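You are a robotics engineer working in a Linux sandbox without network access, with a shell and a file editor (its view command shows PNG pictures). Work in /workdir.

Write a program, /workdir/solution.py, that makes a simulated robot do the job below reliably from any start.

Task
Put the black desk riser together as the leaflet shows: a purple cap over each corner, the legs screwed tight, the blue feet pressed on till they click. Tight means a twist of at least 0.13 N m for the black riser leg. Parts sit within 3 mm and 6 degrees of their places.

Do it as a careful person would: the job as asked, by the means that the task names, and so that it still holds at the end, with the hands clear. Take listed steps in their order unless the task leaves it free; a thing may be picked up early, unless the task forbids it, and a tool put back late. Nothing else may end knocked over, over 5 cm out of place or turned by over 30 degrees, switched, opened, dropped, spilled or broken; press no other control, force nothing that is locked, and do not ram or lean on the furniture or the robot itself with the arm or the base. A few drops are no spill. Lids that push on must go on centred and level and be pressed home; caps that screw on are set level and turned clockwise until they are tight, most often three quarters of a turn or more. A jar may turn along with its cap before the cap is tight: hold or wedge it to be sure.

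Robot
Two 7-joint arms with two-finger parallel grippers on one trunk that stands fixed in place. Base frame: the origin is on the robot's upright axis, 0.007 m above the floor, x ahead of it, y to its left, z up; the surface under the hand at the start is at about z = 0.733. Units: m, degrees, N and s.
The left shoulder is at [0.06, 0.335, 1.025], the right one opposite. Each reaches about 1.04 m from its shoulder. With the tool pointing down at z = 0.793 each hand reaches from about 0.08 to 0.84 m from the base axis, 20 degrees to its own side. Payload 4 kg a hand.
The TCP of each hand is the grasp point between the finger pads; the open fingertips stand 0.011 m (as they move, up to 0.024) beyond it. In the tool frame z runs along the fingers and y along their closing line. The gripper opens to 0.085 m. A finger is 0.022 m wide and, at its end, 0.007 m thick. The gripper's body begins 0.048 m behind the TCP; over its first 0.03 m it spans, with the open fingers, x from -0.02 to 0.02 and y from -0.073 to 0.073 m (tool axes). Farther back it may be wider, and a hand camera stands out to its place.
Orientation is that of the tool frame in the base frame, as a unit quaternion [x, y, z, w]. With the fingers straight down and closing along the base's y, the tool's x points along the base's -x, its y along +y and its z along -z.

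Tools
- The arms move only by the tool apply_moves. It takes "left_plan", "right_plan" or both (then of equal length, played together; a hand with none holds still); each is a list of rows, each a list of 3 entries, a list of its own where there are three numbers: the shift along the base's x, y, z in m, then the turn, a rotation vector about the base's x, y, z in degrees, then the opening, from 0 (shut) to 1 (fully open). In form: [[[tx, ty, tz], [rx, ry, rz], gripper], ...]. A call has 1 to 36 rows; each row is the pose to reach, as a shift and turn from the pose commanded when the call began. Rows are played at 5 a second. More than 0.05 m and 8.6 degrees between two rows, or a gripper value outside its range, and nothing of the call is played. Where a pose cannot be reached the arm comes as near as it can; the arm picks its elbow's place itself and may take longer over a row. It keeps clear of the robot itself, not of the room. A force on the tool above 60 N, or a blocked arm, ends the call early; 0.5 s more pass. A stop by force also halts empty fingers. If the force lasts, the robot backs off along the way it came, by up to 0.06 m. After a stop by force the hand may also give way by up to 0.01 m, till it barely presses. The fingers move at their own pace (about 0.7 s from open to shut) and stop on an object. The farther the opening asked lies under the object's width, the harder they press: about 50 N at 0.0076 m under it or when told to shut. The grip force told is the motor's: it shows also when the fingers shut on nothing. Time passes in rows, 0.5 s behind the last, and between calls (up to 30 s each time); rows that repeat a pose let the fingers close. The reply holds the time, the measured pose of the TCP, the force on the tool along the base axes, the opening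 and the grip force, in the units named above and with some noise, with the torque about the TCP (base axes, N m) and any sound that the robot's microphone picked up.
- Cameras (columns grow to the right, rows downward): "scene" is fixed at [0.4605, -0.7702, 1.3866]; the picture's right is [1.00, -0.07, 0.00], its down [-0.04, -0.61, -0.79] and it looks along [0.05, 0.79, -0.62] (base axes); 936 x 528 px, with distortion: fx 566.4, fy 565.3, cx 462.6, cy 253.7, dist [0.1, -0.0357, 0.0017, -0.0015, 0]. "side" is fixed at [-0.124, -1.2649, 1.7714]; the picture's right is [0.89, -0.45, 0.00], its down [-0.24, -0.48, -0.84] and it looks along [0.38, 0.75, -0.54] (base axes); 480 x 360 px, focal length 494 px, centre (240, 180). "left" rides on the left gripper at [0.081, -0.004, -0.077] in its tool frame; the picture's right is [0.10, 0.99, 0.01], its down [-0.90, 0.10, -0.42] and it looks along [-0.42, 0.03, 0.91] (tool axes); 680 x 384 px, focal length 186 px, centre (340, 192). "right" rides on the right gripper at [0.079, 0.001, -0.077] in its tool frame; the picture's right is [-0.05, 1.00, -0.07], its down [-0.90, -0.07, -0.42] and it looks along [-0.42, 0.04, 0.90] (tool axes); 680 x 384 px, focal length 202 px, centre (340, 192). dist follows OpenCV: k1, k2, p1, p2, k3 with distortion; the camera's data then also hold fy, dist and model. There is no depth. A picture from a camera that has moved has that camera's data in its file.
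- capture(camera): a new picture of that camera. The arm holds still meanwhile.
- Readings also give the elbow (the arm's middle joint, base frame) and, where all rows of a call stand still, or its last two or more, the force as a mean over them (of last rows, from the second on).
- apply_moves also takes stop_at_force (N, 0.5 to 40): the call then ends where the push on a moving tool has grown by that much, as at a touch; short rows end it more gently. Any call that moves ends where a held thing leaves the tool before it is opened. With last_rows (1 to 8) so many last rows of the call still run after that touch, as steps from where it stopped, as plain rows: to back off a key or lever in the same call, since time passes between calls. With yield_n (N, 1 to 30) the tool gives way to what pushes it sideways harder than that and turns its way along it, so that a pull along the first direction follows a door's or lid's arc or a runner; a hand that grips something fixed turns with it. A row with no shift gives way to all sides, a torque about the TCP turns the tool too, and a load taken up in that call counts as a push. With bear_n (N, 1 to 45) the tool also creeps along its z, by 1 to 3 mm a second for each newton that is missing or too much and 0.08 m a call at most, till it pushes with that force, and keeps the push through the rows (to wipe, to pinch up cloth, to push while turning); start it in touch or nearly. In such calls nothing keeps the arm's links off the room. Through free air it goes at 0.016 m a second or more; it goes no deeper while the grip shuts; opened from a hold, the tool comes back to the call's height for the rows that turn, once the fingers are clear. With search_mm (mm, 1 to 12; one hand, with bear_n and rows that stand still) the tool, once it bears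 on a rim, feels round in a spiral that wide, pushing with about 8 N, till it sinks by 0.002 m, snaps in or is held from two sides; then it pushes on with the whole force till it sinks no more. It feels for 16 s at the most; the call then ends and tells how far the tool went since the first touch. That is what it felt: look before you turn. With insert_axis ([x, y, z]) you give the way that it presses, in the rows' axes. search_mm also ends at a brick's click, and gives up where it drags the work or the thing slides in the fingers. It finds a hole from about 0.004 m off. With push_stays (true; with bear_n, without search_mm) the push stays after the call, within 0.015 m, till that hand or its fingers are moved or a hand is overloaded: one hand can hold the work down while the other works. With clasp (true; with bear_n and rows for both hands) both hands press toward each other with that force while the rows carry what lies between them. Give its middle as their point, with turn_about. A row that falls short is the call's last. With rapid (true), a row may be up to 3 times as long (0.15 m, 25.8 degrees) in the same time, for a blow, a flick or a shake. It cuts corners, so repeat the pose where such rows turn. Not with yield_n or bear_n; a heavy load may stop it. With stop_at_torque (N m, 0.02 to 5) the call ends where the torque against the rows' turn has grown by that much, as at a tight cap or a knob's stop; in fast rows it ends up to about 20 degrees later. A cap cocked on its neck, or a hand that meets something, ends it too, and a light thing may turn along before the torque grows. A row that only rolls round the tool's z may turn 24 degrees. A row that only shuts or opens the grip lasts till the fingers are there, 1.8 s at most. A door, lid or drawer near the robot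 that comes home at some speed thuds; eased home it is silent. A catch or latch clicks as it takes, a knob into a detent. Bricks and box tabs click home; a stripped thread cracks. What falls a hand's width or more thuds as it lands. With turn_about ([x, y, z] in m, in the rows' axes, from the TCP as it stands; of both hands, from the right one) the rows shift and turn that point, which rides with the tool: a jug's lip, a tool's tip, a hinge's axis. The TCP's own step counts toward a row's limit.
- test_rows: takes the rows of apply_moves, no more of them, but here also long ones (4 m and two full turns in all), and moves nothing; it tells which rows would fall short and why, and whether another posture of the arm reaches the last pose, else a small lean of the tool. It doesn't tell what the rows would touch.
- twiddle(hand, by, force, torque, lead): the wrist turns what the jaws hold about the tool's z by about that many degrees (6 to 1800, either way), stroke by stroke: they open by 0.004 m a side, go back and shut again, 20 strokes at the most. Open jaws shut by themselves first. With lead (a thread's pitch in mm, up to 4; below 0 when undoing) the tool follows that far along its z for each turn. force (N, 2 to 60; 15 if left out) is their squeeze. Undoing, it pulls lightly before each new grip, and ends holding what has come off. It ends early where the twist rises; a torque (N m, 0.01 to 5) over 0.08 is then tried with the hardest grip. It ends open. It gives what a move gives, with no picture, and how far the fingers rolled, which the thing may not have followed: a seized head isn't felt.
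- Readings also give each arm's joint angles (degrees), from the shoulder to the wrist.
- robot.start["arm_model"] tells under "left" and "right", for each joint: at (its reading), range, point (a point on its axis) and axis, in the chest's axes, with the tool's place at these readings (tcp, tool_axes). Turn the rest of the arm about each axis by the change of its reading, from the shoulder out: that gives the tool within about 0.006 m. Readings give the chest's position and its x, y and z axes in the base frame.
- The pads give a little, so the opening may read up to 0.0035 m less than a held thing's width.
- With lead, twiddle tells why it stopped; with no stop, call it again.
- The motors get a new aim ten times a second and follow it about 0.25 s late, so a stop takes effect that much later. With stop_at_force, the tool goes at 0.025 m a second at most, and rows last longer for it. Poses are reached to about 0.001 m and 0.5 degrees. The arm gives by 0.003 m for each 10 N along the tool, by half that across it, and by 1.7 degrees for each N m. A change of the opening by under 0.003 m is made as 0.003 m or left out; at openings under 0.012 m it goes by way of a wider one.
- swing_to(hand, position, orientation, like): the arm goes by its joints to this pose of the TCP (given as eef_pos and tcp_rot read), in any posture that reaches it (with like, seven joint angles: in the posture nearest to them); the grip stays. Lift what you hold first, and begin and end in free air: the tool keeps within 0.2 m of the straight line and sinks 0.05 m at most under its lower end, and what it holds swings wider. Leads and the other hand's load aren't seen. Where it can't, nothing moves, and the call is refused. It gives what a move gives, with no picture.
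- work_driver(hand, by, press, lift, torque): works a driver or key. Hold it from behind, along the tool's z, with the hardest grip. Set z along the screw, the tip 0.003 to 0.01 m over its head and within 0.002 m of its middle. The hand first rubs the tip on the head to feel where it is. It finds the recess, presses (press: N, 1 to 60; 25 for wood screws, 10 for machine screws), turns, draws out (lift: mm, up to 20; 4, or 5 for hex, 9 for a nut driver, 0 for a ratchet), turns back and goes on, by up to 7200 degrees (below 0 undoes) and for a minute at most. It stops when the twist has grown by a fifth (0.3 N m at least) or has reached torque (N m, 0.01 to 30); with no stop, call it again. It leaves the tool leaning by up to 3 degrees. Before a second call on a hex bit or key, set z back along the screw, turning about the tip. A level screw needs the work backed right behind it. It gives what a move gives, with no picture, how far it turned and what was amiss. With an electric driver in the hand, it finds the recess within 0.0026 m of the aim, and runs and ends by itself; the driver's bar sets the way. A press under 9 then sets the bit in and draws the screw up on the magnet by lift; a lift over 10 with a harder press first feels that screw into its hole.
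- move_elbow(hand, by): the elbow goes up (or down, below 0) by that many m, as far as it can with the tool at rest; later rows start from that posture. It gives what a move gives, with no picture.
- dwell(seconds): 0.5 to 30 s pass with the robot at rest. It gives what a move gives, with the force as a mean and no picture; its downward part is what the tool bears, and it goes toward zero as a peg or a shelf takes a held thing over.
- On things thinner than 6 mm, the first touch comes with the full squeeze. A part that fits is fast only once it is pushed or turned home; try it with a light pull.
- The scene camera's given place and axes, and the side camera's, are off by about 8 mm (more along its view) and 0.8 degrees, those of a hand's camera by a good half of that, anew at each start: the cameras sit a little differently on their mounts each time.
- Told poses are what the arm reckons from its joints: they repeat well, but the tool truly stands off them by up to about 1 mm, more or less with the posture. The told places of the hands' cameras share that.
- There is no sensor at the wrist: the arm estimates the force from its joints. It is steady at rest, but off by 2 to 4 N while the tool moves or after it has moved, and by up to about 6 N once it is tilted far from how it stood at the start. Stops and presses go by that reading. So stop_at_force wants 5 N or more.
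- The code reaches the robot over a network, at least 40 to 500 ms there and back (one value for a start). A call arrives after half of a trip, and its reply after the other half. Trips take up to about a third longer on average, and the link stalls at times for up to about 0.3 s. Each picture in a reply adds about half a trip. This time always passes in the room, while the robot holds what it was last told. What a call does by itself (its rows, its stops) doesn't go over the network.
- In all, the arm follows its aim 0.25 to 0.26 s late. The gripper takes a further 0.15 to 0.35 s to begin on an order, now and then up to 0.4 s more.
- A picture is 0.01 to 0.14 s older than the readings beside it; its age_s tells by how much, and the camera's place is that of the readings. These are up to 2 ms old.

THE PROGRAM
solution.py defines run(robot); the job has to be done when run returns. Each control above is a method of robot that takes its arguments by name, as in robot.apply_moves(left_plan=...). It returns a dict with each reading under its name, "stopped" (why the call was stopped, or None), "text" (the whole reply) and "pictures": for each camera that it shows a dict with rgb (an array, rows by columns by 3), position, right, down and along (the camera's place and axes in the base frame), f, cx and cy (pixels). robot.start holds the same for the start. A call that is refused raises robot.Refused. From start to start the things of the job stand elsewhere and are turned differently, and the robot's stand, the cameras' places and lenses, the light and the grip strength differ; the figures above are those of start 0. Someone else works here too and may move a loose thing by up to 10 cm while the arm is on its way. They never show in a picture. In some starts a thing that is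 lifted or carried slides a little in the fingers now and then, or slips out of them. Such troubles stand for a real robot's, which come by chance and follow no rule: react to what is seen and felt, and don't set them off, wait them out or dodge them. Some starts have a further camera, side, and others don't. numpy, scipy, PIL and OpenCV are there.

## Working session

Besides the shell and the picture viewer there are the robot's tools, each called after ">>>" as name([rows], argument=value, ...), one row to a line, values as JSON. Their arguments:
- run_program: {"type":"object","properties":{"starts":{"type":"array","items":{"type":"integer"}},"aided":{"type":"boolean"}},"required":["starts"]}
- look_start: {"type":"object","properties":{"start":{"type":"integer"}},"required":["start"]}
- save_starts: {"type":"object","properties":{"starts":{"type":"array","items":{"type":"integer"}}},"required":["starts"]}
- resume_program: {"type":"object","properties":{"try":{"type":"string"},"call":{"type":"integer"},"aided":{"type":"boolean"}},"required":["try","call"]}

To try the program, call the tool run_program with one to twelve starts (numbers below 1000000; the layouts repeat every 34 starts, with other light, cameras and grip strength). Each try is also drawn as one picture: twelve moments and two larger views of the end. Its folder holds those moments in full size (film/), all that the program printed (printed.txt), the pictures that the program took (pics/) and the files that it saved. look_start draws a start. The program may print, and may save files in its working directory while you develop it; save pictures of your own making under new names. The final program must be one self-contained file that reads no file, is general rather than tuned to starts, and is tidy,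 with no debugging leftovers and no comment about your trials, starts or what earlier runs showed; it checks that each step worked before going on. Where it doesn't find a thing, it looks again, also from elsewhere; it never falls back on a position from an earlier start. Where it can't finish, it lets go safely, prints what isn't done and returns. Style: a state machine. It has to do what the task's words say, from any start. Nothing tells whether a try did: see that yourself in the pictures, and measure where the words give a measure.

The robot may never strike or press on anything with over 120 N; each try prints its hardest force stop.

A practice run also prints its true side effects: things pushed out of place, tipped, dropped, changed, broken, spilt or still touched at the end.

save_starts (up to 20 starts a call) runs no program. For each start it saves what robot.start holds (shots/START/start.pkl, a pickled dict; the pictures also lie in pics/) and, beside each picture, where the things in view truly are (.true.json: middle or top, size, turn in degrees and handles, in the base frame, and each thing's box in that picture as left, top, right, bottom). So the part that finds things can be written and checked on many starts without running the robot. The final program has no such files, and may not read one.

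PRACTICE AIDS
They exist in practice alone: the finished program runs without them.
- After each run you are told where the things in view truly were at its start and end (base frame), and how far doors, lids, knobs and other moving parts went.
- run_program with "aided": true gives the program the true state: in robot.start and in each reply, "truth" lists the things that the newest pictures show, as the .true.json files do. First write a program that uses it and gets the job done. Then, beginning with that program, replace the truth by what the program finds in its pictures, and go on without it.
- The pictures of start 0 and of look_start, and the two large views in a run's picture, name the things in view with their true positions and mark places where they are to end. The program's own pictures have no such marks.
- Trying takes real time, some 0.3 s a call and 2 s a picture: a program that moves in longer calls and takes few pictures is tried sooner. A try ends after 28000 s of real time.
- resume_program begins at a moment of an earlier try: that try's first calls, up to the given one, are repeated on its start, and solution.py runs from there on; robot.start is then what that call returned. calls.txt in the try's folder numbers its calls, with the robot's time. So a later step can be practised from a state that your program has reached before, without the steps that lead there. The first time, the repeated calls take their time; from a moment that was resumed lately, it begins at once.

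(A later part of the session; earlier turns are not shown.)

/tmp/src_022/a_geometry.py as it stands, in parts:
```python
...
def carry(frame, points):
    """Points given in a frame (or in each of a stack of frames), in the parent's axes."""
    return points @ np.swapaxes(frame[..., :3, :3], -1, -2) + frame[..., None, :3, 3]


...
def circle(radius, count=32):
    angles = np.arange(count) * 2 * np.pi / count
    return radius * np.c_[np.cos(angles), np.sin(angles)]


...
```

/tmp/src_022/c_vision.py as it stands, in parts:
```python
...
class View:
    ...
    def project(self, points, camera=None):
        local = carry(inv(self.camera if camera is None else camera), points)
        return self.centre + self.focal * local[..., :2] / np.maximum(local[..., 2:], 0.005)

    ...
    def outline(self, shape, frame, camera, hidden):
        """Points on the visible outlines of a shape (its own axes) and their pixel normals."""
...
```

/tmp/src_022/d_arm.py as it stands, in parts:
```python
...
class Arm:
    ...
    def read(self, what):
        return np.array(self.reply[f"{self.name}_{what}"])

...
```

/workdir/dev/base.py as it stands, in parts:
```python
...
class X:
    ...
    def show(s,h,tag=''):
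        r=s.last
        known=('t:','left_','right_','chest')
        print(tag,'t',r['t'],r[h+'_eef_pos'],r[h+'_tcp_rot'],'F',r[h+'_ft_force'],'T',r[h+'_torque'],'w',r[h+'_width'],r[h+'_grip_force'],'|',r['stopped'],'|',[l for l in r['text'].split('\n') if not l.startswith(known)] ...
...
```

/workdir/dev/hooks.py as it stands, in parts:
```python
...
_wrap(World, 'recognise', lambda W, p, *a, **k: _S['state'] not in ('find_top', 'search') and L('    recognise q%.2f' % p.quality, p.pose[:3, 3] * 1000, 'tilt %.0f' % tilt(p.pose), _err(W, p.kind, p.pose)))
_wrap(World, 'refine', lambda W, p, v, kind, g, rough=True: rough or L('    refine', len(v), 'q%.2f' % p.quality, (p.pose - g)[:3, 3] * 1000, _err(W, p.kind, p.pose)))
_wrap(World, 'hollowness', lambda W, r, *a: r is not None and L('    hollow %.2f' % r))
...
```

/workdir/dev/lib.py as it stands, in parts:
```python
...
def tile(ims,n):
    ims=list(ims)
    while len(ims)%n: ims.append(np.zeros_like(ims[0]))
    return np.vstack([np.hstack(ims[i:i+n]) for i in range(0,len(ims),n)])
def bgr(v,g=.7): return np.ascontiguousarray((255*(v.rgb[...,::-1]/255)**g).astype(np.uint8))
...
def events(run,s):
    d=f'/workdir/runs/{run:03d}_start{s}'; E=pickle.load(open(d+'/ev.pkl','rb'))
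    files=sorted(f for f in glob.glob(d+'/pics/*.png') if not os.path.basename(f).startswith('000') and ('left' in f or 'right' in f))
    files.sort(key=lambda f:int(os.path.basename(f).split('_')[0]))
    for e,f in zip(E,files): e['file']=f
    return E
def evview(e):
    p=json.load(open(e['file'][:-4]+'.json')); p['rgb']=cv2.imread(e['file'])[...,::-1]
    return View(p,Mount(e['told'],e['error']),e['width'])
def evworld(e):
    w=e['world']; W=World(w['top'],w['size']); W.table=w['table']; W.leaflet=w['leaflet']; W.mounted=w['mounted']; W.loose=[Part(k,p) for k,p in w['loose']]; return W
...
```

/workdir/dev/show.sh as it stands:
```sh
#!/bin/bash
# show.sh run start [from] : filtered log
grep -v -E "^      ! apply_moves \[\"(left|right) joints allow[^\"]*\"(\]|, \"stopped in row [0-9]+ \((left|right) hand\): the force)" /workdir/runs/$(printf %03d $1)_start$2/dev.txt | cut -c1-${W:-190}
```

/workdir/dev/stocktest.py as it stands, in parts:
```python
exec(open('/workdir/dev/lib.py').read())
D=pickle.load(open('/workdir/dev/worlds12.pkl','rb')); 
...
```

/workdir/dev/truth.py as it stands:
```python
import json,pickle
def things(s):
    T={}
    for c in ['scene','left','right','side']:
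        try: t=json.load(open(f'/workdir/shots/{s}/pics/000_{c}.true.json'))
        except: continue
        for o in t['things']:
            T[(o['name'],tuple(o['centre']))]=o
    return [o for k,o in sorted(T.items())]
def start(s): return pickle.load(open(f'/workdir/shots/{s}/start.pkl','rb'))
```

>>> run_program(starts=[8,12,20,21,22,23,25,26,28,30,33], aided=true)

```text
start 8: the program ran to its end; ended at 1389 s after 837 calls; force stops 0; side effects: none; picture: runs/022_start8/film.png
truly, at the start (base frame, m): black riser top middle [0.625, -0.054, 0.75], turned -78.0 degrees; purple corner cap middle [0.472, 0.256, 0.762], turned -58.0 degrees; purple corner cap middle [0.74, 0.318, 0.752], turned -4.0 degrees; purple corner cap middle [0.729, 0.204, 0.751], turned 156.0 degrees; purple corner cap middle [0.585, 0.295, 0.761], turned 16.0 degrees; black riser leg middle [0.651, -0.281, 0.803], turned -94.0 degrees; blue foot middle [0.44, 0.308, 0.758], turned -80.0 degrees; black riser leg middle [0.674, -0.392, 0.803], turned 24.0 degrees; blue foot middle [0.738, 0.104, 0.75], turned -136.0 degrees; black riser leg middle [0.572, -0.301, 0.803], turned -96.0 degrees; blue foot middle [0.504, -0.491, 0.75], turned 28.0 degrees; black riser leg middle [0.582, -0.398, 0.803], turned 46.0 degrees; blue foot middle [0.561, -0.453, 0.759], turned 148.0 degrees; corner cap board middle [0.556, 0.225, 0.752], turned -78.0 degrees; leg board middle [0.609, -0.347, 0.747], turned -76.0 degrees
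truly, at the end (base frame, m): black riser top middle [0.629, -0.045, 0.75], turned -78.0 degrees; purple corner cap middle [0.53, 0.058, 0.753], turned 104.0 degrees; purple corner cap middle [0.583, -0.181, 0.753], turned -168.0 degrees; purple corner cap middle [0.727, -0.149, 0.753], turned -78.0 degrees; purple corner cap middle [0.675, 0.089, 0.753], turned 13.0 degrees; black riser leg middle [0.586, -0.175, 0.808], turned 57.0 degrees; blue foot middle [0.672, 0.084, 0.857], turned -8.0 degrees; black riser leg middle [0.672, 0.084, 0.808], turned -61.0 degrees; blue foot middle [0.537, 0.055, 0.857], turned -124.0 degrees; black riser leg middle [0.537, 0.055, 0.808], turned -141.0 degrees; blue foot middle [0.722, -0.146, 0.857], turned 101.0 degrees; black riser leg middle [0.722, -0.146, 0.808], turned -138.0 degrees; blue foot middle [0.586, -0.175, 0.857], turned 160.0 degrees
insert: the cap is not between the fingers
The cap slipped out of the fingers.
carry: the right arm was stopped in row 8 (right hand): the held thing left the tool; the commanded pose is now the measured one
The cap slipped out of the fingers.
carry: dropped on purpose
The leg slipped out of the fingers.
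The riser is assembled.

start 12: the program ran to its end; ended at 1930 s after 928 calls; force stops 0; side effects: none; picture: runs/022_start12/film.png
truly, at the start (base frame, m): black riser top middle [0.699, 0.154, 0.741], turned -78.0 degrees; purple corner cap middle [0.469, 0.505, 0.747], turned -73.0 degrees; purple corner cap middle [0.449, 0.378, 0.753], turned -13.0 degrees; purple corner cap middle [0.567, 0.483, 0.754], turned 92.0 degrees; purple corner cap middle [0.659, 0.345, 0.753], turned -165.0 degrees; black riser leg middle [0.805, -0.137, 0.794], turned 155.0 degrees; blue foot middle [0.734, 0.529, 0.742], turned 35.0 degrees; black riser leg middle [0.849, -0.225, 0.794], turned 2.0 degrees; blue foot middle [0.779, 0.421, 0.742], turned 57.0 degrees; black riser leg middle [0.747, -0.117, 0.794], turned 61.0 degrees; blue foot middle [0.583, -0.293, 0.742], turned 143.0 degrees; black riser leg middle [0.757, -0.207, 0.794], turned -107.0 degrees; blue foot middle [0.698, -0.277, 0.75], turned 179.0 degrees; corner cap board middle [0.572, 0.402, 0.745], turned -79.0 degrees
truly, at the end (base frame, m): black riser top middle [0.703, 0.153, 0.741], turned -79.0 degrees; purple corner cap middle [0.654, 0.018, 0.744], turned -169.0 degrees; purple corner cap middle [0.607, 0.259, 0.744], turned 101.0 degrees; purple corner cap middle [0.753, 0.288, 0.744], turned 11.0 degrees; purple corner cap middle [0.799, 0.046, 0.744], turned -79.0 degrees; black riser leg middle [0.612, 0.255, 0.8], turned 17.0 degrees; blue foot middle [0.749, 0.282, 0.849], turned 45.0 degrees; black riser leg middle [0.749, 0.282, 0.8], turned -105.0 degrees; blue foot middle [0.794, 0.05, 0.849], turned 98.0 degrees; black riser leg middle [0.657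, 0.023, 0.8], turned -89.0 degrees; blue foot middle [0.657, 0.023, 0.849], turned -176.0 degrees; black riser leg middle [0.794, 0.05, 0.8], turned -72.0 degrees; blue foot middle [0.612, 0.255, 0.849], turned -80.0 degrees
carry: dropped on purpose
The leg slipped out of the fingers.
The riser is assembled.

start 20: the program ran to its end; ended at 1547 s after 932 calls; force stops 0; side effects: none; picture: runs/022_start20/film.png
truly, at the start (base frame, m): black riser top middle [0.539, -0.161, 0.747], turned -103.0 degrees; purple corner cap middle [0.536, 0.242, 0.757], turned -145.0 degrees; purple corner cap middle [0.408, 0.094, 0.748], turned -58.0 degrees; purple corner cap middle [0.638, 0.277, 0.749], turned 100.0 degrees; purple corner cap middle [0.589, 0.078, 0.759], turned -141.0 degrees; black riser leg middle [0.569, -0.422, 0.799], turned 161.0 degrees; blue foot middle [0.456, 0.186, 0.756], turned 144.0 degrees; black riser leg middle [0.56, -0.525, 0.799], turned 173.0 degrees; blue foot middle [0.67, 0.027, 0.756], turned 124.0 degrees; black riser leg middle [0.533, -0.402, 0.799], turned -27.0 degrees; blue foot middle [0.362, -0.039, 0.747], turned -137.0 degrees; black riser leg middle [0.471, -0.5, 0.799], turned 78.0 degrees; blue foot middle [0.326, -0.304, 0.747], turned 160.0 degrees; corner cap board middle [0.584, 0.134, 0.749], turned -101.0 degrees; leg board middle [0.514, -0.445, 0.744], turned -108.0 degrees; riser leaflet middle [0.855, -0.208, 0.868], turned -104.0 degrees
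truly, at the end (base frame, m): black riser top middle [0.537, -0.176, 0.747], turned -103.0 degrees; purple corner cap middle [0.492, -0.043, 0.75], turned 77.0 degrees; purple corner cap middle [0.441, -0.277, 0.75], turned 167.0 degrees; purple corner cap middle [0.635, -0.074, 0.75], turned -13.0 degrees; purple corner cap middle [0.582, -0.309, 0.75], turned -103.0 degrees; black riser leg middle [0.496, -0.048, 0.804], turned -142.0 degrees; blue foot middle [0.496, -0.048, 0.852], turned 41.0 degrees; black riser leg middle [0.445, -0.274, 0.804], turned -38.0 degrees; blue foot middle [0.445, -0.274, 0.852], turned 112.0 degrees; black riser leg middle [0.629, -0.078, 0.804], turned 91.0 degrees; blue foot middle [0.629, -0.078, 0.852], turned -150.0 degrees; black riser leg middle [0.578, -0.304, 0.804], turned 138.0 degrees; blue foot middle [0.578, -0.304, 0.852], turned -93.0 degrees
carry: the left arm was stopped in row 5 (left hand): the held thing left the tool; the commanded pose is now the measured one
The cap slipped out of the fingers.
approach: something is in the way beside the cap
verify: the cap does not sit at its corner
carry: dropped on purpose
The leg slipped out of the fingers.
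The riser is assembled.

start 21: the program ran to its end; ended at 1414 s after 785 calls; force stops 0; side effects: none; picture: runs/022_start21/film.png
truly, at the start (base frame, m): black riser top middle [0.543, 0.031, 0.744], turned -89.0 degrees; purple corner cap middle [0.457, 0.447, 0.751], turned -33.0 degrees; purple corner cap middle [0.384, 0.321, 0.756], turned -45.0 degrees; purple corner cap middle [0.706, 0.423, 0.746], turned 141.0 degrees; purple corner cap middle [0.698, 0.306, 0.746], turned -30.0 degrees; black riser leg middle [0.659, -0.2, 0.803], turned 68.0 degrees; blue foot middle [0.625, 0.507, 0.744], turned 164.0 degrees; black riser leg middle [0.646, -0.331, 0.803], turned -27.0 degrees; blue foot middle [0.627, 0.256, 0.754], turned -176.0 degrees; black riser leg middle [0.567, -0.218, 0.803], turned -14.0 degrees; blue foot middle [0.368, -0.271, 0.744], turned 119.0 degrees; black riser leg middle [0.596, -0.319, 0.803], turned 131.0 degrees; blue foot middle [0.643, -0.37, 0.754], turned 9.0 degrees; corner cap board middle [0.52, 0.333, 0.746], turned -80.0 degrees; leg board middle [0.575, -0.278, 0.741], turned -79.0 degrees
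truly, at the end (base frame, m): black riser top middle [0.54, 0.029, 0.744], turned -89.0 degrees; purple corner cap middle [0.621, 0.167, 0.748], turned 1.0 degrees; purple corner cap middle [0.459, -0.11, 0.748], turned -179.0 degrees; purple corner cap middle [0.626, -0.107, 0.748], turned -89.0 degrees; purple corner cap middle [0.455, 0.164, 0.747], turned 91.0 degrees; black riser leg middle [0.616, 0.162, 0.81], turned 129.0 degrees; blue foot middle [0.465, -0.105, 0.865], turned -135.0 degrees; black riser leg middle [0.465, -0.105, 0.81], turned 110.0 degrees; blue foot middle [0.616, 0.162, 0.865], turned -175.0 degrees; black riser leg middle [0.621, -0.102, 0.81], turned 49.0 degrees; blue foot middle [0.621, -0.102, 0.865], turned -151.0 degrees; black riser leg middle [0.46, 0.159, 0.81], turned -117.0 degrees; blue foot middle [0.46, 0.159, 0.865], turned 96.0 degrees
carry: dropped on purpose
The leg slipped out of the fingers.
The riser is assembled.

start 22: the program ran to its end; ended at 1342 s after 810 calls; force stops 0; side effects: none; picture: runs/022_start22/film.png
truly, at the start (base frame, m): black riser top middle [0.577, 0.163, 0.758], turned -83.0 degrees; purple corner cap middle [0.352, 0.257, 0.76], turned -14.0 degrees; purple corner cap middle [0.627, 0.5, 0.765], turned -116.0 degrees; purple corner cap middle [0.601, 0.403, 0.77], turned -15.0 degrees; purple corner cap middle [0.391, 0.136, 0.76], turned 160.0 degrees; black riser leg middle [0.695, -0.103, 0.813], turned -126.0 degrees; blue foot middle [0.435, 0.342, 0.768], turned 168.0 degrees; black riser leg middle [0.687, -0.235, 0.813], turned 103.0 degrees; blue foot middle [0.414, 0.565, 0.758], turned 169.0 degrees; black riser leg middle [0.621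, -0.126, 0.813], turned -65.0 degrees; blue foot middle [0.546, -0.078, 0.767], turned -17.0 degrees; black riser leg middle [0.591, -0.223, 0.813], turned -37.0 degrees; blue foot middle [0.493, -0.198, 0.767], turned -65.0 degrees; corner cap board middle [0.468, 0.439, 0.762], turned -79.0 degrees; leg board middle [0.62, -0.151, 0.756], turned -101.0 degrees; riser leaflet middle [0.853, 0.213, 0.879], turned -79.0 degrees
truly, at the end (base frame, m): black riser top middle [0.577, 0.164, 0.758], turned -83.0 degrees; purple corner cap middle [0.637, 0.301, 0.761], turned 8.0 degrees; purple corner cap middle [0.484, 0.28, 0.761], turned 98.0 degrees; purple corner cap middle [0.517, 0.029, 0.761], turned -173.0 degrees; purple corner cap middle [0.669, 0.048, 0.761], turned -82.0 degrees; black riser leg middle [0.489, 0.276, 0.819], turned 137.0 degrees; blue foot middle [0.664, 0.052, 0.87], turned 85.0 degrees; black riser leg middle [0.664, 0.052, 0.819], turned 10.0 degrees; blue foot middle [0.633, 0.295, 0.87], turned 176.0 degrees; black riser leg middle [0.633, 0.295, 0.819], turned -71.0 degrees; blue foot middle [0.489, 0.276, 0.87], turned -99.0 degrees; black riser leg middle [0.521, 0.034, 0.819], turned -123.0 degrees; blue foot middle [0.521, 0.034, 0.87], turned -58.0 degrees; corner cap board middle [0.468, 0.439, 0.762], turned -79.0 degrees
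A cap is not where it was.
carry: dropped on purpose
The leg slipped out of the fingers.
The riser is assembled.

start 23: the program ran to its end; ended at 1342 s after 826 calls; force stops 0; side effects: none; picture: runs/022_start23/film.png
truly, at the start (base frame, m): black riser top middle [0.637, 0.055, 0.754], turned -74.0 degrees; purple corner cap middle [0.409, 0.432, 0.757], turned 88.0 degrees; purple corner cap middle [0.439, 0.173, 0.757], turned 18.0 degrees; purple corner cap middle [0.541, 0.458, 0.761], turned 95.0 degrees; purple corner cap middle [0.646, 0.469, 0.761], turned 124.0 degrees; black riser leg middle [0.707, -0.238, 0.81], turned 176.0 degrees; blue foot middle [0.397, 0.285, 0.755], turned 73.0 degrees; black riser leg middle [0.73, -0.307, 0.81], turned -166.0 degrees; blue foot middle [0.475, 0.321, 0.764], turned -180.0 degrees; black riser leg middle [0.616, -0.226, 0.81], turned 23.0 degrees; blue foot middle [0.467, 0.002, 0.755], turned 152.0 degrees; black riser leg middle [0.627, -0.364, 0.81], turned -55.0 degrees; blue foot middle [0.812, -0.271, 0.755], turned -112.0 degrees; corner cap board middle [0.556, 0.337, 0.757], turned -78.0 degrees; leg board middle [0.641, -0.294, 0.752], turned -74.0 degrees
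truly, at the end (base frame, m): black riser top middle [0.636, 0.059, 0.754], turned -75.0 degrees; purple corner cap middle [0.526, 0.163, 0.758], turned 105.0 degrees; purple corner cap middle [0.678, 0.204, 0.758], turned 16.0 degrees; purple corner cap middle [0.594, -0.087, 0.758], turned -164.0 degrees; purple corner cap middle [0.746, -0.045, 0.758], turned -75.0 degrees; black riser leg middle [0.533, 0.159, 0.816], turned -27.0 degrees; blue foot middle [0.674, 0.198, 0.868], turned 163.0 degrees; black riser leg middle [0.674, 0.198, 0.816], turned 20.0 degrees; blue foot middle [0.533, 0.159, 0.868], turned 105.0 degrees; black riser leg middle [0.739, -0.042, 0.816], turned -121.0 degrees; blue foot middle [0.598, -0.08, 0.868], turned -119.0 degrees; black riser leg middle [0.598, -0.08, 0.816], turned 119.0 degrees; blue foot middle [0.739, -0.042, 0.868], turned -112.0 degrees
carry: dropped on purpose
The leg slipped out of the fingers.
The riser is assembled.

start 25: the program ran to its end; ended at 1284 s after 762 calls; force stops 0; side effects: none; picture: runs/022_start25/film.png
truly, at the start (base frame, m): black riser top middle [0.607, 0.067, 0.754], turned -83.0 degrees; purple corner cap middle [0.404, 0.108, 0.757], turned -26.0 degrees; purple corner cap middle [0.367, 0.295, 0.761], turned -82.0 degrees; purple corner cap middle [0.442, 0.408, 0.766], turned 36.0 degrees; purple corner cap middle [0.619, 0.302, 0.765], turned -158.0 degrees; black riser leg middle [0.662, -0.151, 0.81], turned -101.0 degrees; blue foot middle [0.749, 0.355, 0.755], turned -63.0 degrees; black riser leg middle [0.661, -0.278, 0.81], turned -125.0 degrees; blue foot middle [0.486, 0.497, 0.755], turned -65.0 degrees; black riser leg middle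 [0.559, -0.171, 0.81], turned -103.0 degrees; blue foot middle [0.461, -0.372, 0.755], turned 43.0 degrees; black riser leg middle [0.594, -0.313, 0.81], turned 67.0 degrees; blue foot middle [0.429, -0.154, 0.755], turned -79.0 degrees; corner cap board middle [0.526, 0.341, 0.756], turned -79.0 degrees; leg board middle [0.595, -0.235, 0.752], turned -74.0 degrees
truly, at the end (base frame, m): black riser top middle [0.608, 0.067, 0.754], turned -82.0 degrees; purple corner cap middle [0.548, -0.071, 0.758], turned -172.0 degrees; purple corner cap middle [0.668, 0.206, 0.758], turned 8.0 degrees; purple corner cap middle [0.514, 0.184, 0.758], turned 98.0 degrees; purple corner cap middle [0.703, -0.051, 0.758], turned -82.0 degrees; black riser leg middle [0.552, -0.065, 0.816], turned -99.0 degrees; blue foot middle [0.519, 0.18, 0.868], turned -145.0 degrees; black riser leg middle [0.519, 0.18, 0.816], turned -62.0 degrees; blue foot middle [0.664, 0.2, 0.868], turned -58.0 degrees; black riser leg middle [0.664, 0.2, 0.816], turned 110.0 degrees; blue foot middle [0.697, -0.046, 0.868], turned 110.0 degrees; black riser leg middle [0.697, -0.046, 0.816], turned 102.0 degrees; blue foot middle [0.552, -0.065, 0.868], turned -78.0 degrees; corner cap board middle [0.526, 0.341, 0.756], turned -79.0 degrees
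carry: dropped on purpose
The leg slipped out of the fingers.
The riser is assembled.

start 26: the program ran to its end; ended at 1304 s after 730 calls; force stops 0; side effects: none; picture: runs/022_start26/film.png
truly, at the start (base frame, m): black riser top middle [0.696, 0.07, 0.748], turned -91.0 degrees; purple corner cap middle [0.799, 0.47, 0.755], turned 16.0 degrees; purple corner cap middle [0.574, 0.449, 0.76], turned 112.0 degrees; purple corner cap middle [0.524, 0.377, 0.755], turned 176.0 degrees; purple corner cap middle [0.532, 0.208, 0.751], turned -16.0 degrees; black riser leg middle [0.78, -0.207, 0.805], turned 112.0 degrees; blue foot middle [0.552, 0.52, 0.749], turned -50.0 degrees; black riser leg middle [0.799, -0.3, 0.805], turned -56.0 degrees; blue foot middle [0.785, 0.363, 0.757], turned 84.0 degrees; black riser leg middle [0.716, -0.183, 0.805], turned 127.0 degrees; blue foot middle [0.774, -0.275, 0.758], turned -14.0 degrees; black riser leg middle [0.677, -0.293, 0.805], turned -3.0 degrees; blue foot middle [0.548, -0.337, 0.749], turned 161.0 degrees; leg board middle [0.713, -0.239, 0.746], turned -87.0 degrees; corner cap board middle [0.698, 0.368, 0.75], turned -88.0 degrees
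truly, at the end (base frame, m): black riser top middle [0.698, 0.07, 0.748], turned -90.0 degrees; purple corner cap middle [0.777, -0.062, 0.752], turned -89.0 degrees; purple corner cap middle [0.618, -0.061, 0.752], turned -178.0 degrees; purple corner cap middle [0.618, 0.201, 0.752], turned 91.0 degrees; purple corner cap middle [0.778, 0.201, 0.752], turned 0.0 degrees; black riser leg middle [0.772, -0.056, 0.811], turned 111.0 degrees; blue foot middle [0.552, 0.52, 0.749], turned -50.0 degrees; black riser leg middle [0.624, 0.196, 0.811], turned -30.0 degrees; blue foot middle [0.785, 0.363, 0.757], turned 84.0 degrees; black riser leg middle [0.912, -0.06, 0.746], turned -162.0 degrees; blue foot middle [0.774, -0.275, 0.758], turned -14.0 degrees; black riser leg middle [0.623, -0.056, 0.811], turned 10.0 degrees; blue foot middle [0.548, -0.337, 0.749], turned 161.0 degrees
carry: dropped on purpose
The leg slipped out of the fingers.
verify: the leg does not sit at its corner
pick_up: the leg is not between the fingers
The leg slipped out of the fingers.
inspect: no hand can take the leg
inspect: no hand can take the leg
inspect: no hand can take the leg
inspect: no hand can take the leg
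inspect: no hand can take the leg
Not done: 1 corner(s) without a leg; 4 corner(s) without a foot

start 28: the program ran to its end; ended at 1491 s after 917 calls; force stops 0; side effects: none; picture: runs/022_start28/film.png
truly, at the start (base frame, m): black riser top middle [0.635, 0.075, 0.753], turned -82.0 degrees; purple corner cap middle [0.564, 0.361, 0.765], turned -162.0 degrees; purple corner cap middle [0.79, 0.393, 0.76], turned -18.0 degrees; purple corner cap middle [0.614, 0.483, 0.759], turned -85.0 degrees; purple corner cap middle [0.711, 0.495, 0.76], turned 83.0 degrees; black riser leg middle [0.721, -0.16, 0.811], turned 162.0 degrees; blue foot middle [0.769, 0.307, 0.763], turned -113.0 degrees; black riser leg middle [0.721, -0.267, 0.811], turned 178.0 degrees; blue foot middle [0.703, 0.343, 0.763], turned -114.0 degrees; black riser leg middle [0.641, -0.177, 0.811], turned -71.0 degrees; blue foot middle [0.805, -0.24, 0.754], turned -93.0 degrees; black riser leg middle [0.638, -0.268, 0.811], turned 62.0 degrees; blue foot middle [0.813, -0.135, 0.755], turned 101.0 degrees; corner cap board middle [0.633, 0.373, 0.755], turned -78.0 degrees
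truly, at the end (base frame, m): black riser top middle [0.636, 0.072, 0.753], turned -84.0 degrees; purple corner cap middle [0.543, 0.195, 0.757], turned 96.0 degrees; purple corner cap middle [0.731, -0.05, 0.757], turned -83.0 degrees; purple corner cap middle [0.571, -0.068, 0.757], turned -174.0 degrees; purple corner cap middle [0.701, 0.213, 0.757], turned 6.0 degrees; black riser leg middle [0.697, 0.207, 0.817], turned 76.0 degrees; blue foot middle [0.576, -0.062, 0.87], turned -104.0 degrees; black riser leg middle [0.547, 0.191, 0.817], turned 95.0 degrees; blue foot middle [0.697, 0.207, 0.87], turned -108.0 degrees; black riser leg middle [0.576, -0.062, 0.817], turned 102.0 degrees; blue foot middle [0.725, -0.046, 0.87], turned -72.0 degrees; black riser leg middle [0.725, -0.046, 0.817], turned -65.0 degrees; blue foot middle [0.547, 0.191, 0.87], turned -77.0 degrees
carry: dropped on purpose
The leg slipped out of the fingers.
The riser is assembled.

start 30: the program ran to its end; ended at 1398 s after 849 calls; force stops 0; side effects: none; picture: runs/022_start30/film.png
truly, at the start (base frame, m): black riser top middle [0.598, 0.0, 0.749], turned -93.0 degrees; purple corner cap middle [0.626, 0.444, 0.751], turned -68.0 degrees; purple corner cap middle [0.442, 0.047, 0.751], turned -18.0 degrees; purple corner cap middle [0.482, 0.435, 0.751], turned -100.0 degrees; purple corner cap middle [0.788, 0.269, 0.751], turned -144.0 degrees; black riser leg middle [0.667, -0.237, 0.807], turned 146.0 degrees; blue foot middle [0.652, 0.202, 0.758], turned 4.0 degrees; black riser leg middle [0.65, -0.341, 0.807], turned -80.0 degrees; blue foot middle [0.757, 0.056, 0.749], turned 12.0 degrees; black riser leg middle [0.572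, -0.236, 0.807], turned 32.0 degrees; blue foot middle [0.411, -0.08, 0.749], turned -78.0 degrees; black riser leg middle [0.567, -0.366, 0.807], turned -31.0 degrees; blue foot middle [0.505, -0.203, 0.759], turned -36.0 degrees; corner cap board middle [0.605, 0.29, 0.751], turned -93.0 degrees; leg board middle [0.59, -0.3, 0.746], turned -94.0 degrees
truly, at the end (base frame, m): black riser top middle [0.599, -0.001, 0.749], turned -94.0 degrees; purple corner cap middle [0.525, 0.14, 0.752], turned 86.0 degrees; purple corner cap middle [0.509, -0.131, 0.752], turned 176.0 degrees; purple corner cap middle [0.69, 0.13, 0.752], turned -3.0 degrees; purple corner cap middle [0.673, -0.142, 0.752], turned -93.0 degrees; black riser leg middle [0.684, 0.125, 0.814], turned -47.0 degrees; blue foot middle [0.53, 0.134, 0.868], turned -149.0 degrees; black riser leg middle [0.53, 0.134, 0.814], turned 130.0 degrees; blue foot middle [0.514, -0.127, 0.868], turned -21.0 degrees; black riser leg middle [0.668, -0.136, 0.814], turned 45.0 degrees; blue foot middle [0.684, 0.125, 0.868], turned -97.0 degrees; black riser leg middle [0.514, -0.127, 0.814], turned 45.0 degrees; blue foot middle [0.668, -0.136, 0.868], turned 20.0 degrees
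carry: the left arm was stopped in row 8 (left hand): the held thing left the tool; the commanded pose is now the measured one
The cap slipped out of the fingers.
carry: the right arm was stopped in row 5 (right hand): the held thing left the tool; the commanded pose is now the measured one
The leg slipped out of the fingers.
carry: dropped on purpose
The leg slipped out of the fingers.
The riser is assembled.

start 33: the program ran to its end; ended at 1467 s after 826 calls; force stops 0; side effects: none; picture: runs/022_start33/film.png
truly, at the start (base frame, m): black riser top middle [0.555, 0.204, 0.743], turned -66.0 degrees; purple corner cap middle [0.362, 0.586, 0.754], turned 39.0 degrees; purple corner cap middle [0.45, 0.498, 0.754], turned 5.0 degrees; purple corner cap middle [0.653, 0.445, 0.748], turned -2.0 degrees; purple corner cap middle [0.657, 0.568, 0.749], turned -117.0 degrees; black riser leg middle [0.671, -0.045, 0.801], turned 153.0 degrees; blue foot middle [0.452, 0.599, 0.752], turned -148.0 degrees; black riser leg middle [0.675, -0.114, 0.801], turned -79.0 degrees; blue foot middle [0.384, 0.236, 0.743], turned -30.0 degrees; black riser leg middle [0.557, -0.052, 0.801], turned -11.0 degrees; blue foot middle [0.625, -0.233, 0.743], turned 31.0 degrees; black riser leg middle [0.61, -0.128, 0.801], turned 4.0 degrees; blue foot middle [0.393, 0.089, 0.743], turned 122.0 degrees; corner cap board middle [0.494, 0.527, 0.745], turned -77.0 degrees; leg board middle [0.601, -0.099, 0.74], turned -71.0 degrees
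truly, at the end (base frame, m): black riser top middle [0.563, 0.206, 0.743], turned -70.0 degrees; purple corner cap middle [0.687, 0.108, 0.746], turned -69.0 degrees; purple corner cap middle [0.439, 0.304, 0.746], turned 110.0 degrees; purple corner cap middle [0.593, 0.361, 0.746], turned 21.0 degrees; purple corner cap middle [0.533, 0.051, 0.746], turned -159.0 degrees; black riser leg middle [0.446, 0.301, 0.808], turned 25.0 degrees; blue foot middle [0.446, 0.301, 0.861], turned 107.0 degrees; black riser leg middle [0.537, 0.058, 0.808], turned -134.0 degrees; blue foot middle [0.59, 0.355, 0.861], turned 66.0 degrees; black riser leg middle [0.59, 0.355, 0.808], turned 167.0 degrees; blue foot middle [0.68, 0.111, 0.861], turned 110.0 degrees; black riser leg middle [0.68, 0.111, 0.808], turned -165.0 degrees; blue foot middle [0.537, 0.058, 0.861], turned 142.0 degrees
carry: the left arm was stopped in row 6 (left hand): the held thing left the tool; the commanded pose is now the measured one
The leg slipped out of the fingers.
carry: dropped on purpose
The leg slipped out of the fingers.
carry: the left arm was stopped in row 11 (left hand): the held thing left the tool; the commanded pose is now the measured one
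The foot slipped out of the fingers.
The riser is assembled.
```

```bash
cd /workdir
W=210 dev/show.sh 22 26 | awk '/DROPPED/{c++} c>=1' | grep -v -E "elbow|stock foot|stroke|  true" | head -75
```

```text
   DROPPED at [621.2 -56.1 897.8]
   TROUBLE Trouble('dropped on purpose')
recover leg call 183 t 297 real 276
    top moved [-0.5 -0.4  0.1] -0.1
search leg call 187 t 302 real 281
    refine 4 q0.39 [-1.4 -0.7  0.4] err [-11.6   6.6 -13.9] tilt 87/90
    refine 4 q0.58 [-0.3  1.4  0.6] err [-12.1   8.9  -2.8] tilt 83/90
    refine 4 q0.52 [1.7 3.5 6.7] err [-11.3  10.3   2.9] tilt 89/90
    refine 4 q0.37 [1.7 2.  6.3] err [-8.2  9.6 -5. ] tilt 85/90
    refine 4 q0.54 [-0.9  2.   7.1] err [-9.   9.5 -2.6] tilt 89/90
    refine 4 q0.54 [-1.2  2.2  2.3] err [-9.1  9.7 -2.3] tilt 90/90
    refine 4 q0.46 [-0.3 -1.5  0.2] err [ -3.1   6.7 -17. ] tilt 90/90
    refine 4 q0.39 [ 0.1 -0.1 -0.4] err [ -2.6   8.1 -11.6] tilt 90/90
    refine 4 q0.38 [-0.2 -0.3 -4.6] err [ -2.7   8.  -11.1] tilt 91/90
    refine 4 q0.29 [ 0.7 -2.5 -5.9] err [  3.9   6.8 -27. ] tilt 94/90
    refine 4 q0.32 [ 0.4 -1.1 -1.1] err [  4.4   8.3 -17. ] tilt 95/90
    refine 4 q0.43 [-3.7  1.8  2.4] err [-1.8 10.7 -2.2] tilt 90/90
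    refine 4 q0.34 [ 0.8 -2.2 -5.1] err [  8.    7.5 -23.7] tilt 92/90
    refine 4 q0.34 [-2.5 -2.  -3.6] err [  6.3   8.1 -19.9] tilt 95/90
    refine 4 q0.29 [2.7 2.9 6. ] err [ 8.7 12.4  4.2] tilt 87/90
    refine 4 q0.28 [-0.2 -1.3 -1.5] err [-15.4  33.1  -2.8] tilt 78/90
    refine 4 q0.32 [-1.3  2.6 -1.6] err [ -6.8 -23.5   5. ] tilt 93/90
    refine 4 q0.30 [-0.1 -0.6 -1. ] err [-14.7  28.7  -1.9] tilt 78/90
    refine 4 q0.39 [-1.8  3.5 -2.7] err [ -7.8 -17.7   4.2] tilt 92/90
    refine 4 q0.36 [ 0.4 -0.4  1.1] err [-13.8  23.7  -0.5] tilt 80/90
    refine 4 q0.38 [-0.7 -0.9 -0.8] err [ -7.7 -17.2   4.7] tilt 93/90
    refine 4 q0.45 [ 0.3 -0.3  1. ] err [-13.1  18.9   0.1] tilt 80/90
    refine 4 q0.38 [-0.8  1.2 -2. ] err [ -8.6 -10.2   4. ] tilt 91/90
    refine 4 q0.48 [0.2 0.1 1.3] err [-12.5  14.4   0.8] tilt 80/90
    refine 4 q0.37 [ 0.4 -0.7  1.7] err [-8.7 -7.3  5.4] tilt 93/90
    refine 4 q0.53 [0.  0.6 0.8] err [-11.8   9.9   0.4] tilt 80/90
    refine 4 q0.39 [-0.6  1.3 -2.5] err [-9.9 -0.3  3.4] tilt 90/90
    refine 4 q0.46 [1.5 0.2 6.1] err [-10.5   4.2   4.1] tilt 82/90
    refine 4 q0.38 [0.5 0.4 3.2] err [-10.3   3.5   6. ] tilt 93/90
    refine 4 q0.43 [1.3 1.8 6.4] err [-9.9  0.7  4. ] tilt 84/90
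    refine 4 q0.37 [-0.6  2.4 -1.2] err [-11.4  10.7   3.7] tilt 90/90
    refine 4 q0.36 [1.5 1.8 6.9] err [-9.2 -4.2  5. ] tilt 84/90
    refine 4 q0.36 [0.7 0.  3.2] err [-11.6  13.    4.9] tilt 93/90
    refine 4 q0.34 [2.1 1.7 8.2] err [-8.7 -9.6  3. ] tilt 87/90
    refine 4 q0.31 [0.6 1.1 4. ] err [-12.7  18.8   3. ] tilt 95/90
    refine 4 q0.33 [ 3.6 -0.7  4.6] err [ -7.4 -17.    2.5] tilt 85/90
    refine 4 q0.28 [0.9 0.2 4.5] err [-13.5  22.4  -0.3] tilt 98/90
    refine 2 q0.23 [ 2.   1.9 -1.1] err [-503.2  266.7   -8.7] tilt 91/90
    refine 2 q0.24 [ 4.6  2.3 -3.7] err [-499.7  267.1   -5.2] tilt 91/90
    refine 2 q0.02 [ 0.1  0.  -0.1] err [-503.9  264.8    5. ] tilt 90/90
    refine 2 q0.24 [-0.4  1.4  1.1] err [-503.1  266.4   -8.7] tilt 93/90
    refine 2 q0.24 [ 2.5  1.3 -2.1] err [-499.9  266.2   -5.7] tilt 93/90
    refine 2 q0.23 [ 4.5  1.  -4.6] err [-495.9  265.9   -1.4] tilt 92/90
    refine 2 q0.24 [-2.3  1.5  3.6] err [-498.4  266.3   -4.4] tilt 91/90
    refine 2 q0.24 [0.3 0.8 0.2] err [-494.7  265.6   -1.2] tilt 91/90
    refine 2 q0.23 [ 3.   1.4 -2.8] err [-492.5  266.3    1. ] tilt 91/90
    refine 2 q0.06 [ 0.4 -1.6 -0.5] err [-488.5  263.2   -7.4] tilt 90/90
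    refine 2 q0.23 [-1.7  1.6  2.8] err [-491.2  266.4    1.9] tilt 90/90
    refine 2 q0.24 [ 1.2  2.1 -0.3] err [-491.6  267.1    1.7] tilt 93/90
    refine 2 q0.00 [ 5.   1.  -4.4] err [-481.3  265.9  -14.2] tilt 93/90
    refine 2 q0.22 [-4.   1.6  5. ] err [-488.6  266.4    4.2] tilt 90/90
    refine 2 q0.23 [-1.3  0.7  1.6] err [-489.7  265.8    3.3] tilt 94/90
    refine 2 q0.24 [-0.2  1.6  1.1] err [-497.8  292.7   -3.4] tilt 93/90
    refine 2 q0.32 [0.6 1.1 0.3] err [-497.8  230.5   -3.9] tilt 84/90
    refine 2 q0.23 [-0.3  1.   0.8] err [-499.1  287.2   -4.7] tilt 93/90
    refine 2 q0.33 [0.6 1.5 0.4] err [-497.4  235.9   -3.5] tilt 84/90
    refine 2 q0.24 [0.1 1.8 0.6] err [-499.5  283.    -5.2] tilt 94/90
    refine 2 q0.24 [0.3 0.4 0. ] err [-499.8  240.2   -5.7] tilt 86/90
    refine 2 q0.24 [0.3 1.5 0.2] err [-501.1  277.9   -6.8] tilt 94/90
    refine 2 q0.24 [0.4 0.7 0.2] err [-498.3  245.3   -4.3] tilt 85/90
    refine 2 q0.25 [0.5 1.3 0.2] err [-501.3  272.7   -7. ] tilt 94/90
    refine 2 q0.24 [0.3 0.5 0.2] err [-497.6  250.    -3.8] tilt 85/90
    refine 2 q0.23 [0.9 2.2 0.5] err [-498.5  268.3   -4.5] tilt 92/90
    refine 2 q0.23 [-0.   0.3 -0.1] err [-496.1  254.4   -2.4] tilt 83/90
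    refine 2 q0.24 [0.3 0.8 0.1] err [-503.2  262.5   -8.8] tilt 96/90
    refine 2 q0.23 [0.2 1.4 0.1] err [-499.5  261.2   -5.5] tilt 87/90
    refine 2 q0.23 [0.6 1.8 0.3] err [-501.5  258.2   -7.2] tilt 94/90
    refine 2 q0.24 [ 0.   0.6 -0. ] err [-498.3  265.2   -4.3] tilt 86/90
    refine 2 q0.22 [0.7 1.5 0.4] err [-501.9  253.    -7.6] tilt 94/90
    refine 2 q0.24 [0.3 1.5 0.2] err [-498.6  271.3   -4.5] tilt 86/90
```

```bash
cd /workdir && cat > dev/show.sh <<'E'
#!/bin/bash
# show.sh run start : filtered log (refine lines only in approach/verify)
awk '/^[a-z]/{st=$1} !(/^    refine/ && st!="approach" && st!="verify")' /workdir/runs/$(printf %03d $1)_start$2/dev.txt | grep -v -E "^      elbow|^      ! apply_moves \[\"(left|right) joints allow[^\"]*\"(\]|, \"stopped in row [0-9]+ \((left|right) hand\): the force)" | cut -c1-${W:-190}
E
sed -i "s/lambda W, p, v, kind, g, rough=True: rough or L(/lambda W, p, v, kind, g, rough=True: rough or _S['state'] not in ('approach', 'verify') or L(/" dev/hooks.py
W=200 dev/show.sh 22 26 | awk '/DROPPED/{c++} c>=1' | grep -v -E "stock foot|stroke|  true|^try_leg" > /tmp/o; grep -n -E "TROUBLE|stock" /tmp/o | head -20; n=$(grep -n "does not sit" /tmp/o | cut -d: -f1); sed -n "$((n-42)),$((n+22))p" /tmp/o
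```

```text
2:   TROUBLE Trouble('dropped on purpose')
6:    stock leg [ 676.1 -293.5  744.5] q0.94 tilt 0
7:    stock leg [ 779.6 -207.9  745. ] q0.90 tilt 0
8:    stock leg [ 798.6 -300.5  744.4] q0.88 tilt 0
9:    stock leg [738.9 -70.8 741.1] q0.75 tilt 89
39:   TROUBLE Trouble('the leg does not sit at its corner')
43:    stock leg [ 676.2 -293.8  744.7] q0.95 tilt 0
44:    stock leg [ 798.8 -300.8  745. ] q0.95 tilt 0
45:    stock leg [ 779.9 -208.2  745.1] q0.94 tilt 0
46:    stock leg [ 930.9 -129.3  746.6] q0.86 tilt 90
135:   TROUBLE Trouble('the leg is not between the fingers')
139:    stock leg [ 929.6 -116.7  746.4] q0.83 tilt 89
144:   TROUBLE Trouble('no hand can take the leg')
151:   TROUBLE Trouble('no hand can take the leg')
158:   TROUBLE Trouble('no hand can take the leg')
165:   TROUBLE Trouble('no hand can take the leg')
172:   TROUBLE Trouble('no hand can take the leg')sed: invalid option -- '3'
Usage: sed [OPTION]... {script-only-if-no-other-script} [input-file]...

  -n, --quiet, --silent
                 suppress automatic printing of pattern space
      --debug
                 annotate program execution
  -e script, --expression=script
                 add the script to the commands to be executed
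  -f script-file, --file=script-file
                 add the contents of script-file to the commands to be executed
  --follow-symlinks
                 follow symlinks when processing in place
  -i[SUFFIX], --in-place[=SUFFIX]
                 edit files in place (makes backup if SUFFIX supplied)
  -l N, --line-length=N
                 specify the desired line-wrap length for the 'l' command
  --posix
                 disable all GNU extensions.
  -E, -r, --regexp-extended
                 use extended regular expressions in the script
                 (for portability use POSIX -E).
  -s, --separate
                 consider files as separate rather than as a single,
                 continuous long stream.
      --sandbox
                 operate in sandbox mode (disable e/r/w commands).
  -u, --unbuffered
                 load minimal amounts of data from the input files and flush
                 the output buffers more often
  -z, --null-data
                 separate lines by NUL characters
      --help     display this help and exit
      --version  output version information and exit

If no -e, --expression, -f, or --file option is given, then the first
non-option argument is taken as the sed script to interpret.  All
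remaining arguments are names of input files; if no input files are
specified, then the standard input is read.

GNU sed home page: <https://www.gnu.org/software/sed/>.
General help using GNU software: <https://www.gnu.org/gethelp/>.
```

```bash
cd /workdir && sed -n '10,42p;122,144p' /tmp/o; cat > /tmp/v.py <<'E'
exec(open('/workdir/dev/lib.py').read())
run,s=int(sys.argv[1]),int(sys.argv[2]); E=events(run,s); ims=[]
for c in sys.argv[3:]:
    e=min(E,key=lambda e:abs(e['call']-int(c))); v=evview(e); im=bgr(v); cv2.putText(im,'%d %s %s'%(e['call'],e['state'],e['hand']),(5,16),0,.55,(0,0,255)); 
    if e['held'] is not None:
        W=evworld(e); pts,_=v.outline(W.shapes[e['part'][0]],v.tool@e['held'],v.camera,v.blind)
        for a in v.project(carry(v.tool@e['held'],pts)): cv2.circle(im,tuple(a.round().astype(int).tolist()),0,(0,255,0),-1)
    ims.append(im)
cv2.imwrite('/tmp/a.png',tile(ims,2))
E
cp /tmp/v.py dev/v.py
```

```text
choose leg call 207 t 334 real 318
inspect leg call 207 t 334 real 318
    recognise q0.80 [719.9  54.8 740.1] tilt 91 err [ -4.3   3.  -20.1] tilt 91/90
    recognise q0.59 [716.2  56.8 764.1] tilt 89 err [-7.8  5.   5.8] tilt 89/90
    plan 6.3 right corner 0 pitch 50 pick [635.5  52.1  53.8 128.4] place [636.7 -60.1  56.7  74.4]
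approach leg call 215 t 358 real 335
    refine 1 q0.41 [-1.1  1.6 -0.7] err [-7.4  7.1 -1. ] tilt 95/90
inspect leg call 223 t 377 real 348
    recognise q0.62 [715.2  62.2 764.2] tilt 90 err [-8.9 10.4  5.3] tilt 90/90
    recognise q0.57 [714.8  62.8 759.8] tilt 87 err [-9.1 11.2  3.8] tilt 87/90
    plan 5.0 right corner 0 pitch 50 pick [703.3  38.9  74.3 101.3] place [638.4 -60.3  56.2  74.5]
approach leg call 234 t 393 real 363
    refine 1 q0.62 [ 0.6 -0.2 -0.4] err [-9.1 10.9  3.2] tilt 87/90
    refine 5 q0.58 [ 0.3 -0.4  0.8] err [-9.  10.7  3.4] tilt 88/90
pick_up leg call 241 t 406 real 373
    width 19.6 of 19.4 34.1 [  5.1  75.3 -14.5  25.5 -24.6  82.1  91.7]
carry leg call 243 t 410 real 377
align leg call 248 t 418 real 386
    held q0.86 [-1.9  7.5  3.8] [-2.4 -1.9  2.7] err [ -1.4   1.8 -10.9] tilt 4/176
    top moved [0.  0.1 0. ] 0.6
insert leg call 252 t 422 real 391
    gap -2.4 off [ 0. -1.] F [2.3 0.9 0.9]
release leg call 253 t 425 real 395
      ! apply_moves ['heard: thud']
verify leg call 256 t 429 real 401
    top moved [ 0.2  0.1 -0. ] -0.6
    refine 1 q0.38 [ 1.  -0.5  0. ] err [ -9.4 148.6   5.8] tilt 0/0
    top moved [-0.  -0.1  0. ] -0.0
    refine 1 q0.07 [ 0.9 -1.4  1.2] err [ -9.6 147.5   7.1] tilt 0/0
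   TROUBLE Trouble('the leg does not sit at its corner')
recover leg call 262 t 438 real 409
    top moved [-0.1  0.2 -0. ] -0.0
search leg call 266 t 443 real 412
    top moved [ 0.6 -0.3 -0. ] -0.1
    refine 1 q0.74 [ 0.4 -0.7  0.7] err [-0.1 -1.3  0.7] tilt 0/0
    seat err [-0.5 -0.5  0.1] tilt 0/0
choose leg call 616 t 1119 real 1562
inspect leg call 616 t 1119 real 1562
    recognise q0.83 [ 934.8 -138.4  729.4] tilt 89 err [  3.6  -9.4 -16. ] tilt 89/90
    recognise q0.88 [ 931.4 -129.4  746.5] tilt 90 err [ 0.  -0.5  0.7] tilt 90/90
    plan 5.9 left corner 1 pitch 40 pick [706.5 -57.4  39.1 -99.9] place [667.2 -43.2  68.2  81.7]
approach leg call 625 t 1132 real 1573
    refine 1 q0.84 [ 0.9 -0.3 -1.1] err [ 1.3 -0.6 -2.3] tilt 92/90
    refine 5 q0.87 [ 0.1 -0.1 -0.5] err [ 0.1 -0.6  0.6] tilt 89/90
pick_up leg call 633 t 1147 real 1582
      ! apply_moves ['stopped in row 5 (left hand): the held thing left the tool; the commanded pose is now the measured one']
   TROUBLE Trouble('the leg is not between the fingers')
recover leg call 635 t 1150 real 1585
    top moved [-0.1  0.1 -0. ] -0.1
search leg call 641 t 1160 real 1591
    stock leg [ 929.6 -116.7  746.4] q0.83 tilt 89
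choose leg call 663 t 1195 real 1627
inspect leg call 663 t 1195 real 1627
    recognise q0.82 [ 930.  -116.5  745.6] tilt 90 err [-0.1 -0.1 -0.6] tilt 90/90
    recognise q0.82 [ 929.6 -116.5  746.4] tilt 91 err [-0.3  0.1 -0.4] tilt 91/90
   TROUBLE Trouble('no hand can take the leg')
```

```bash
cd /workdir && python3 - <<'E'
exec(open('/workdir/dev/lib.py').read())
print([(e['call'],e['state']) for e in events(22,26) if 205<e['call']<262 or 616<e['call']<640])
E
python3 dev/v.py 22 26 209 211 213 215 249 629
```

```text
[(207, 'search'), (209, 'inspect'), (211, 'inspect'), (213, 'inspect'), (215, 'inspect'), (223, 'approach'), (228, 'inspect'), (230, 'inspect'), (232, 'inspect'), (234, 'inspect'), (237, 'approach'), (249, 'align'), (260, 'verify'), (619, 'inspect'), (621, 'inspect'), (623, 'inspect'), (625, 'inspect'), (629, 'approach')]
```

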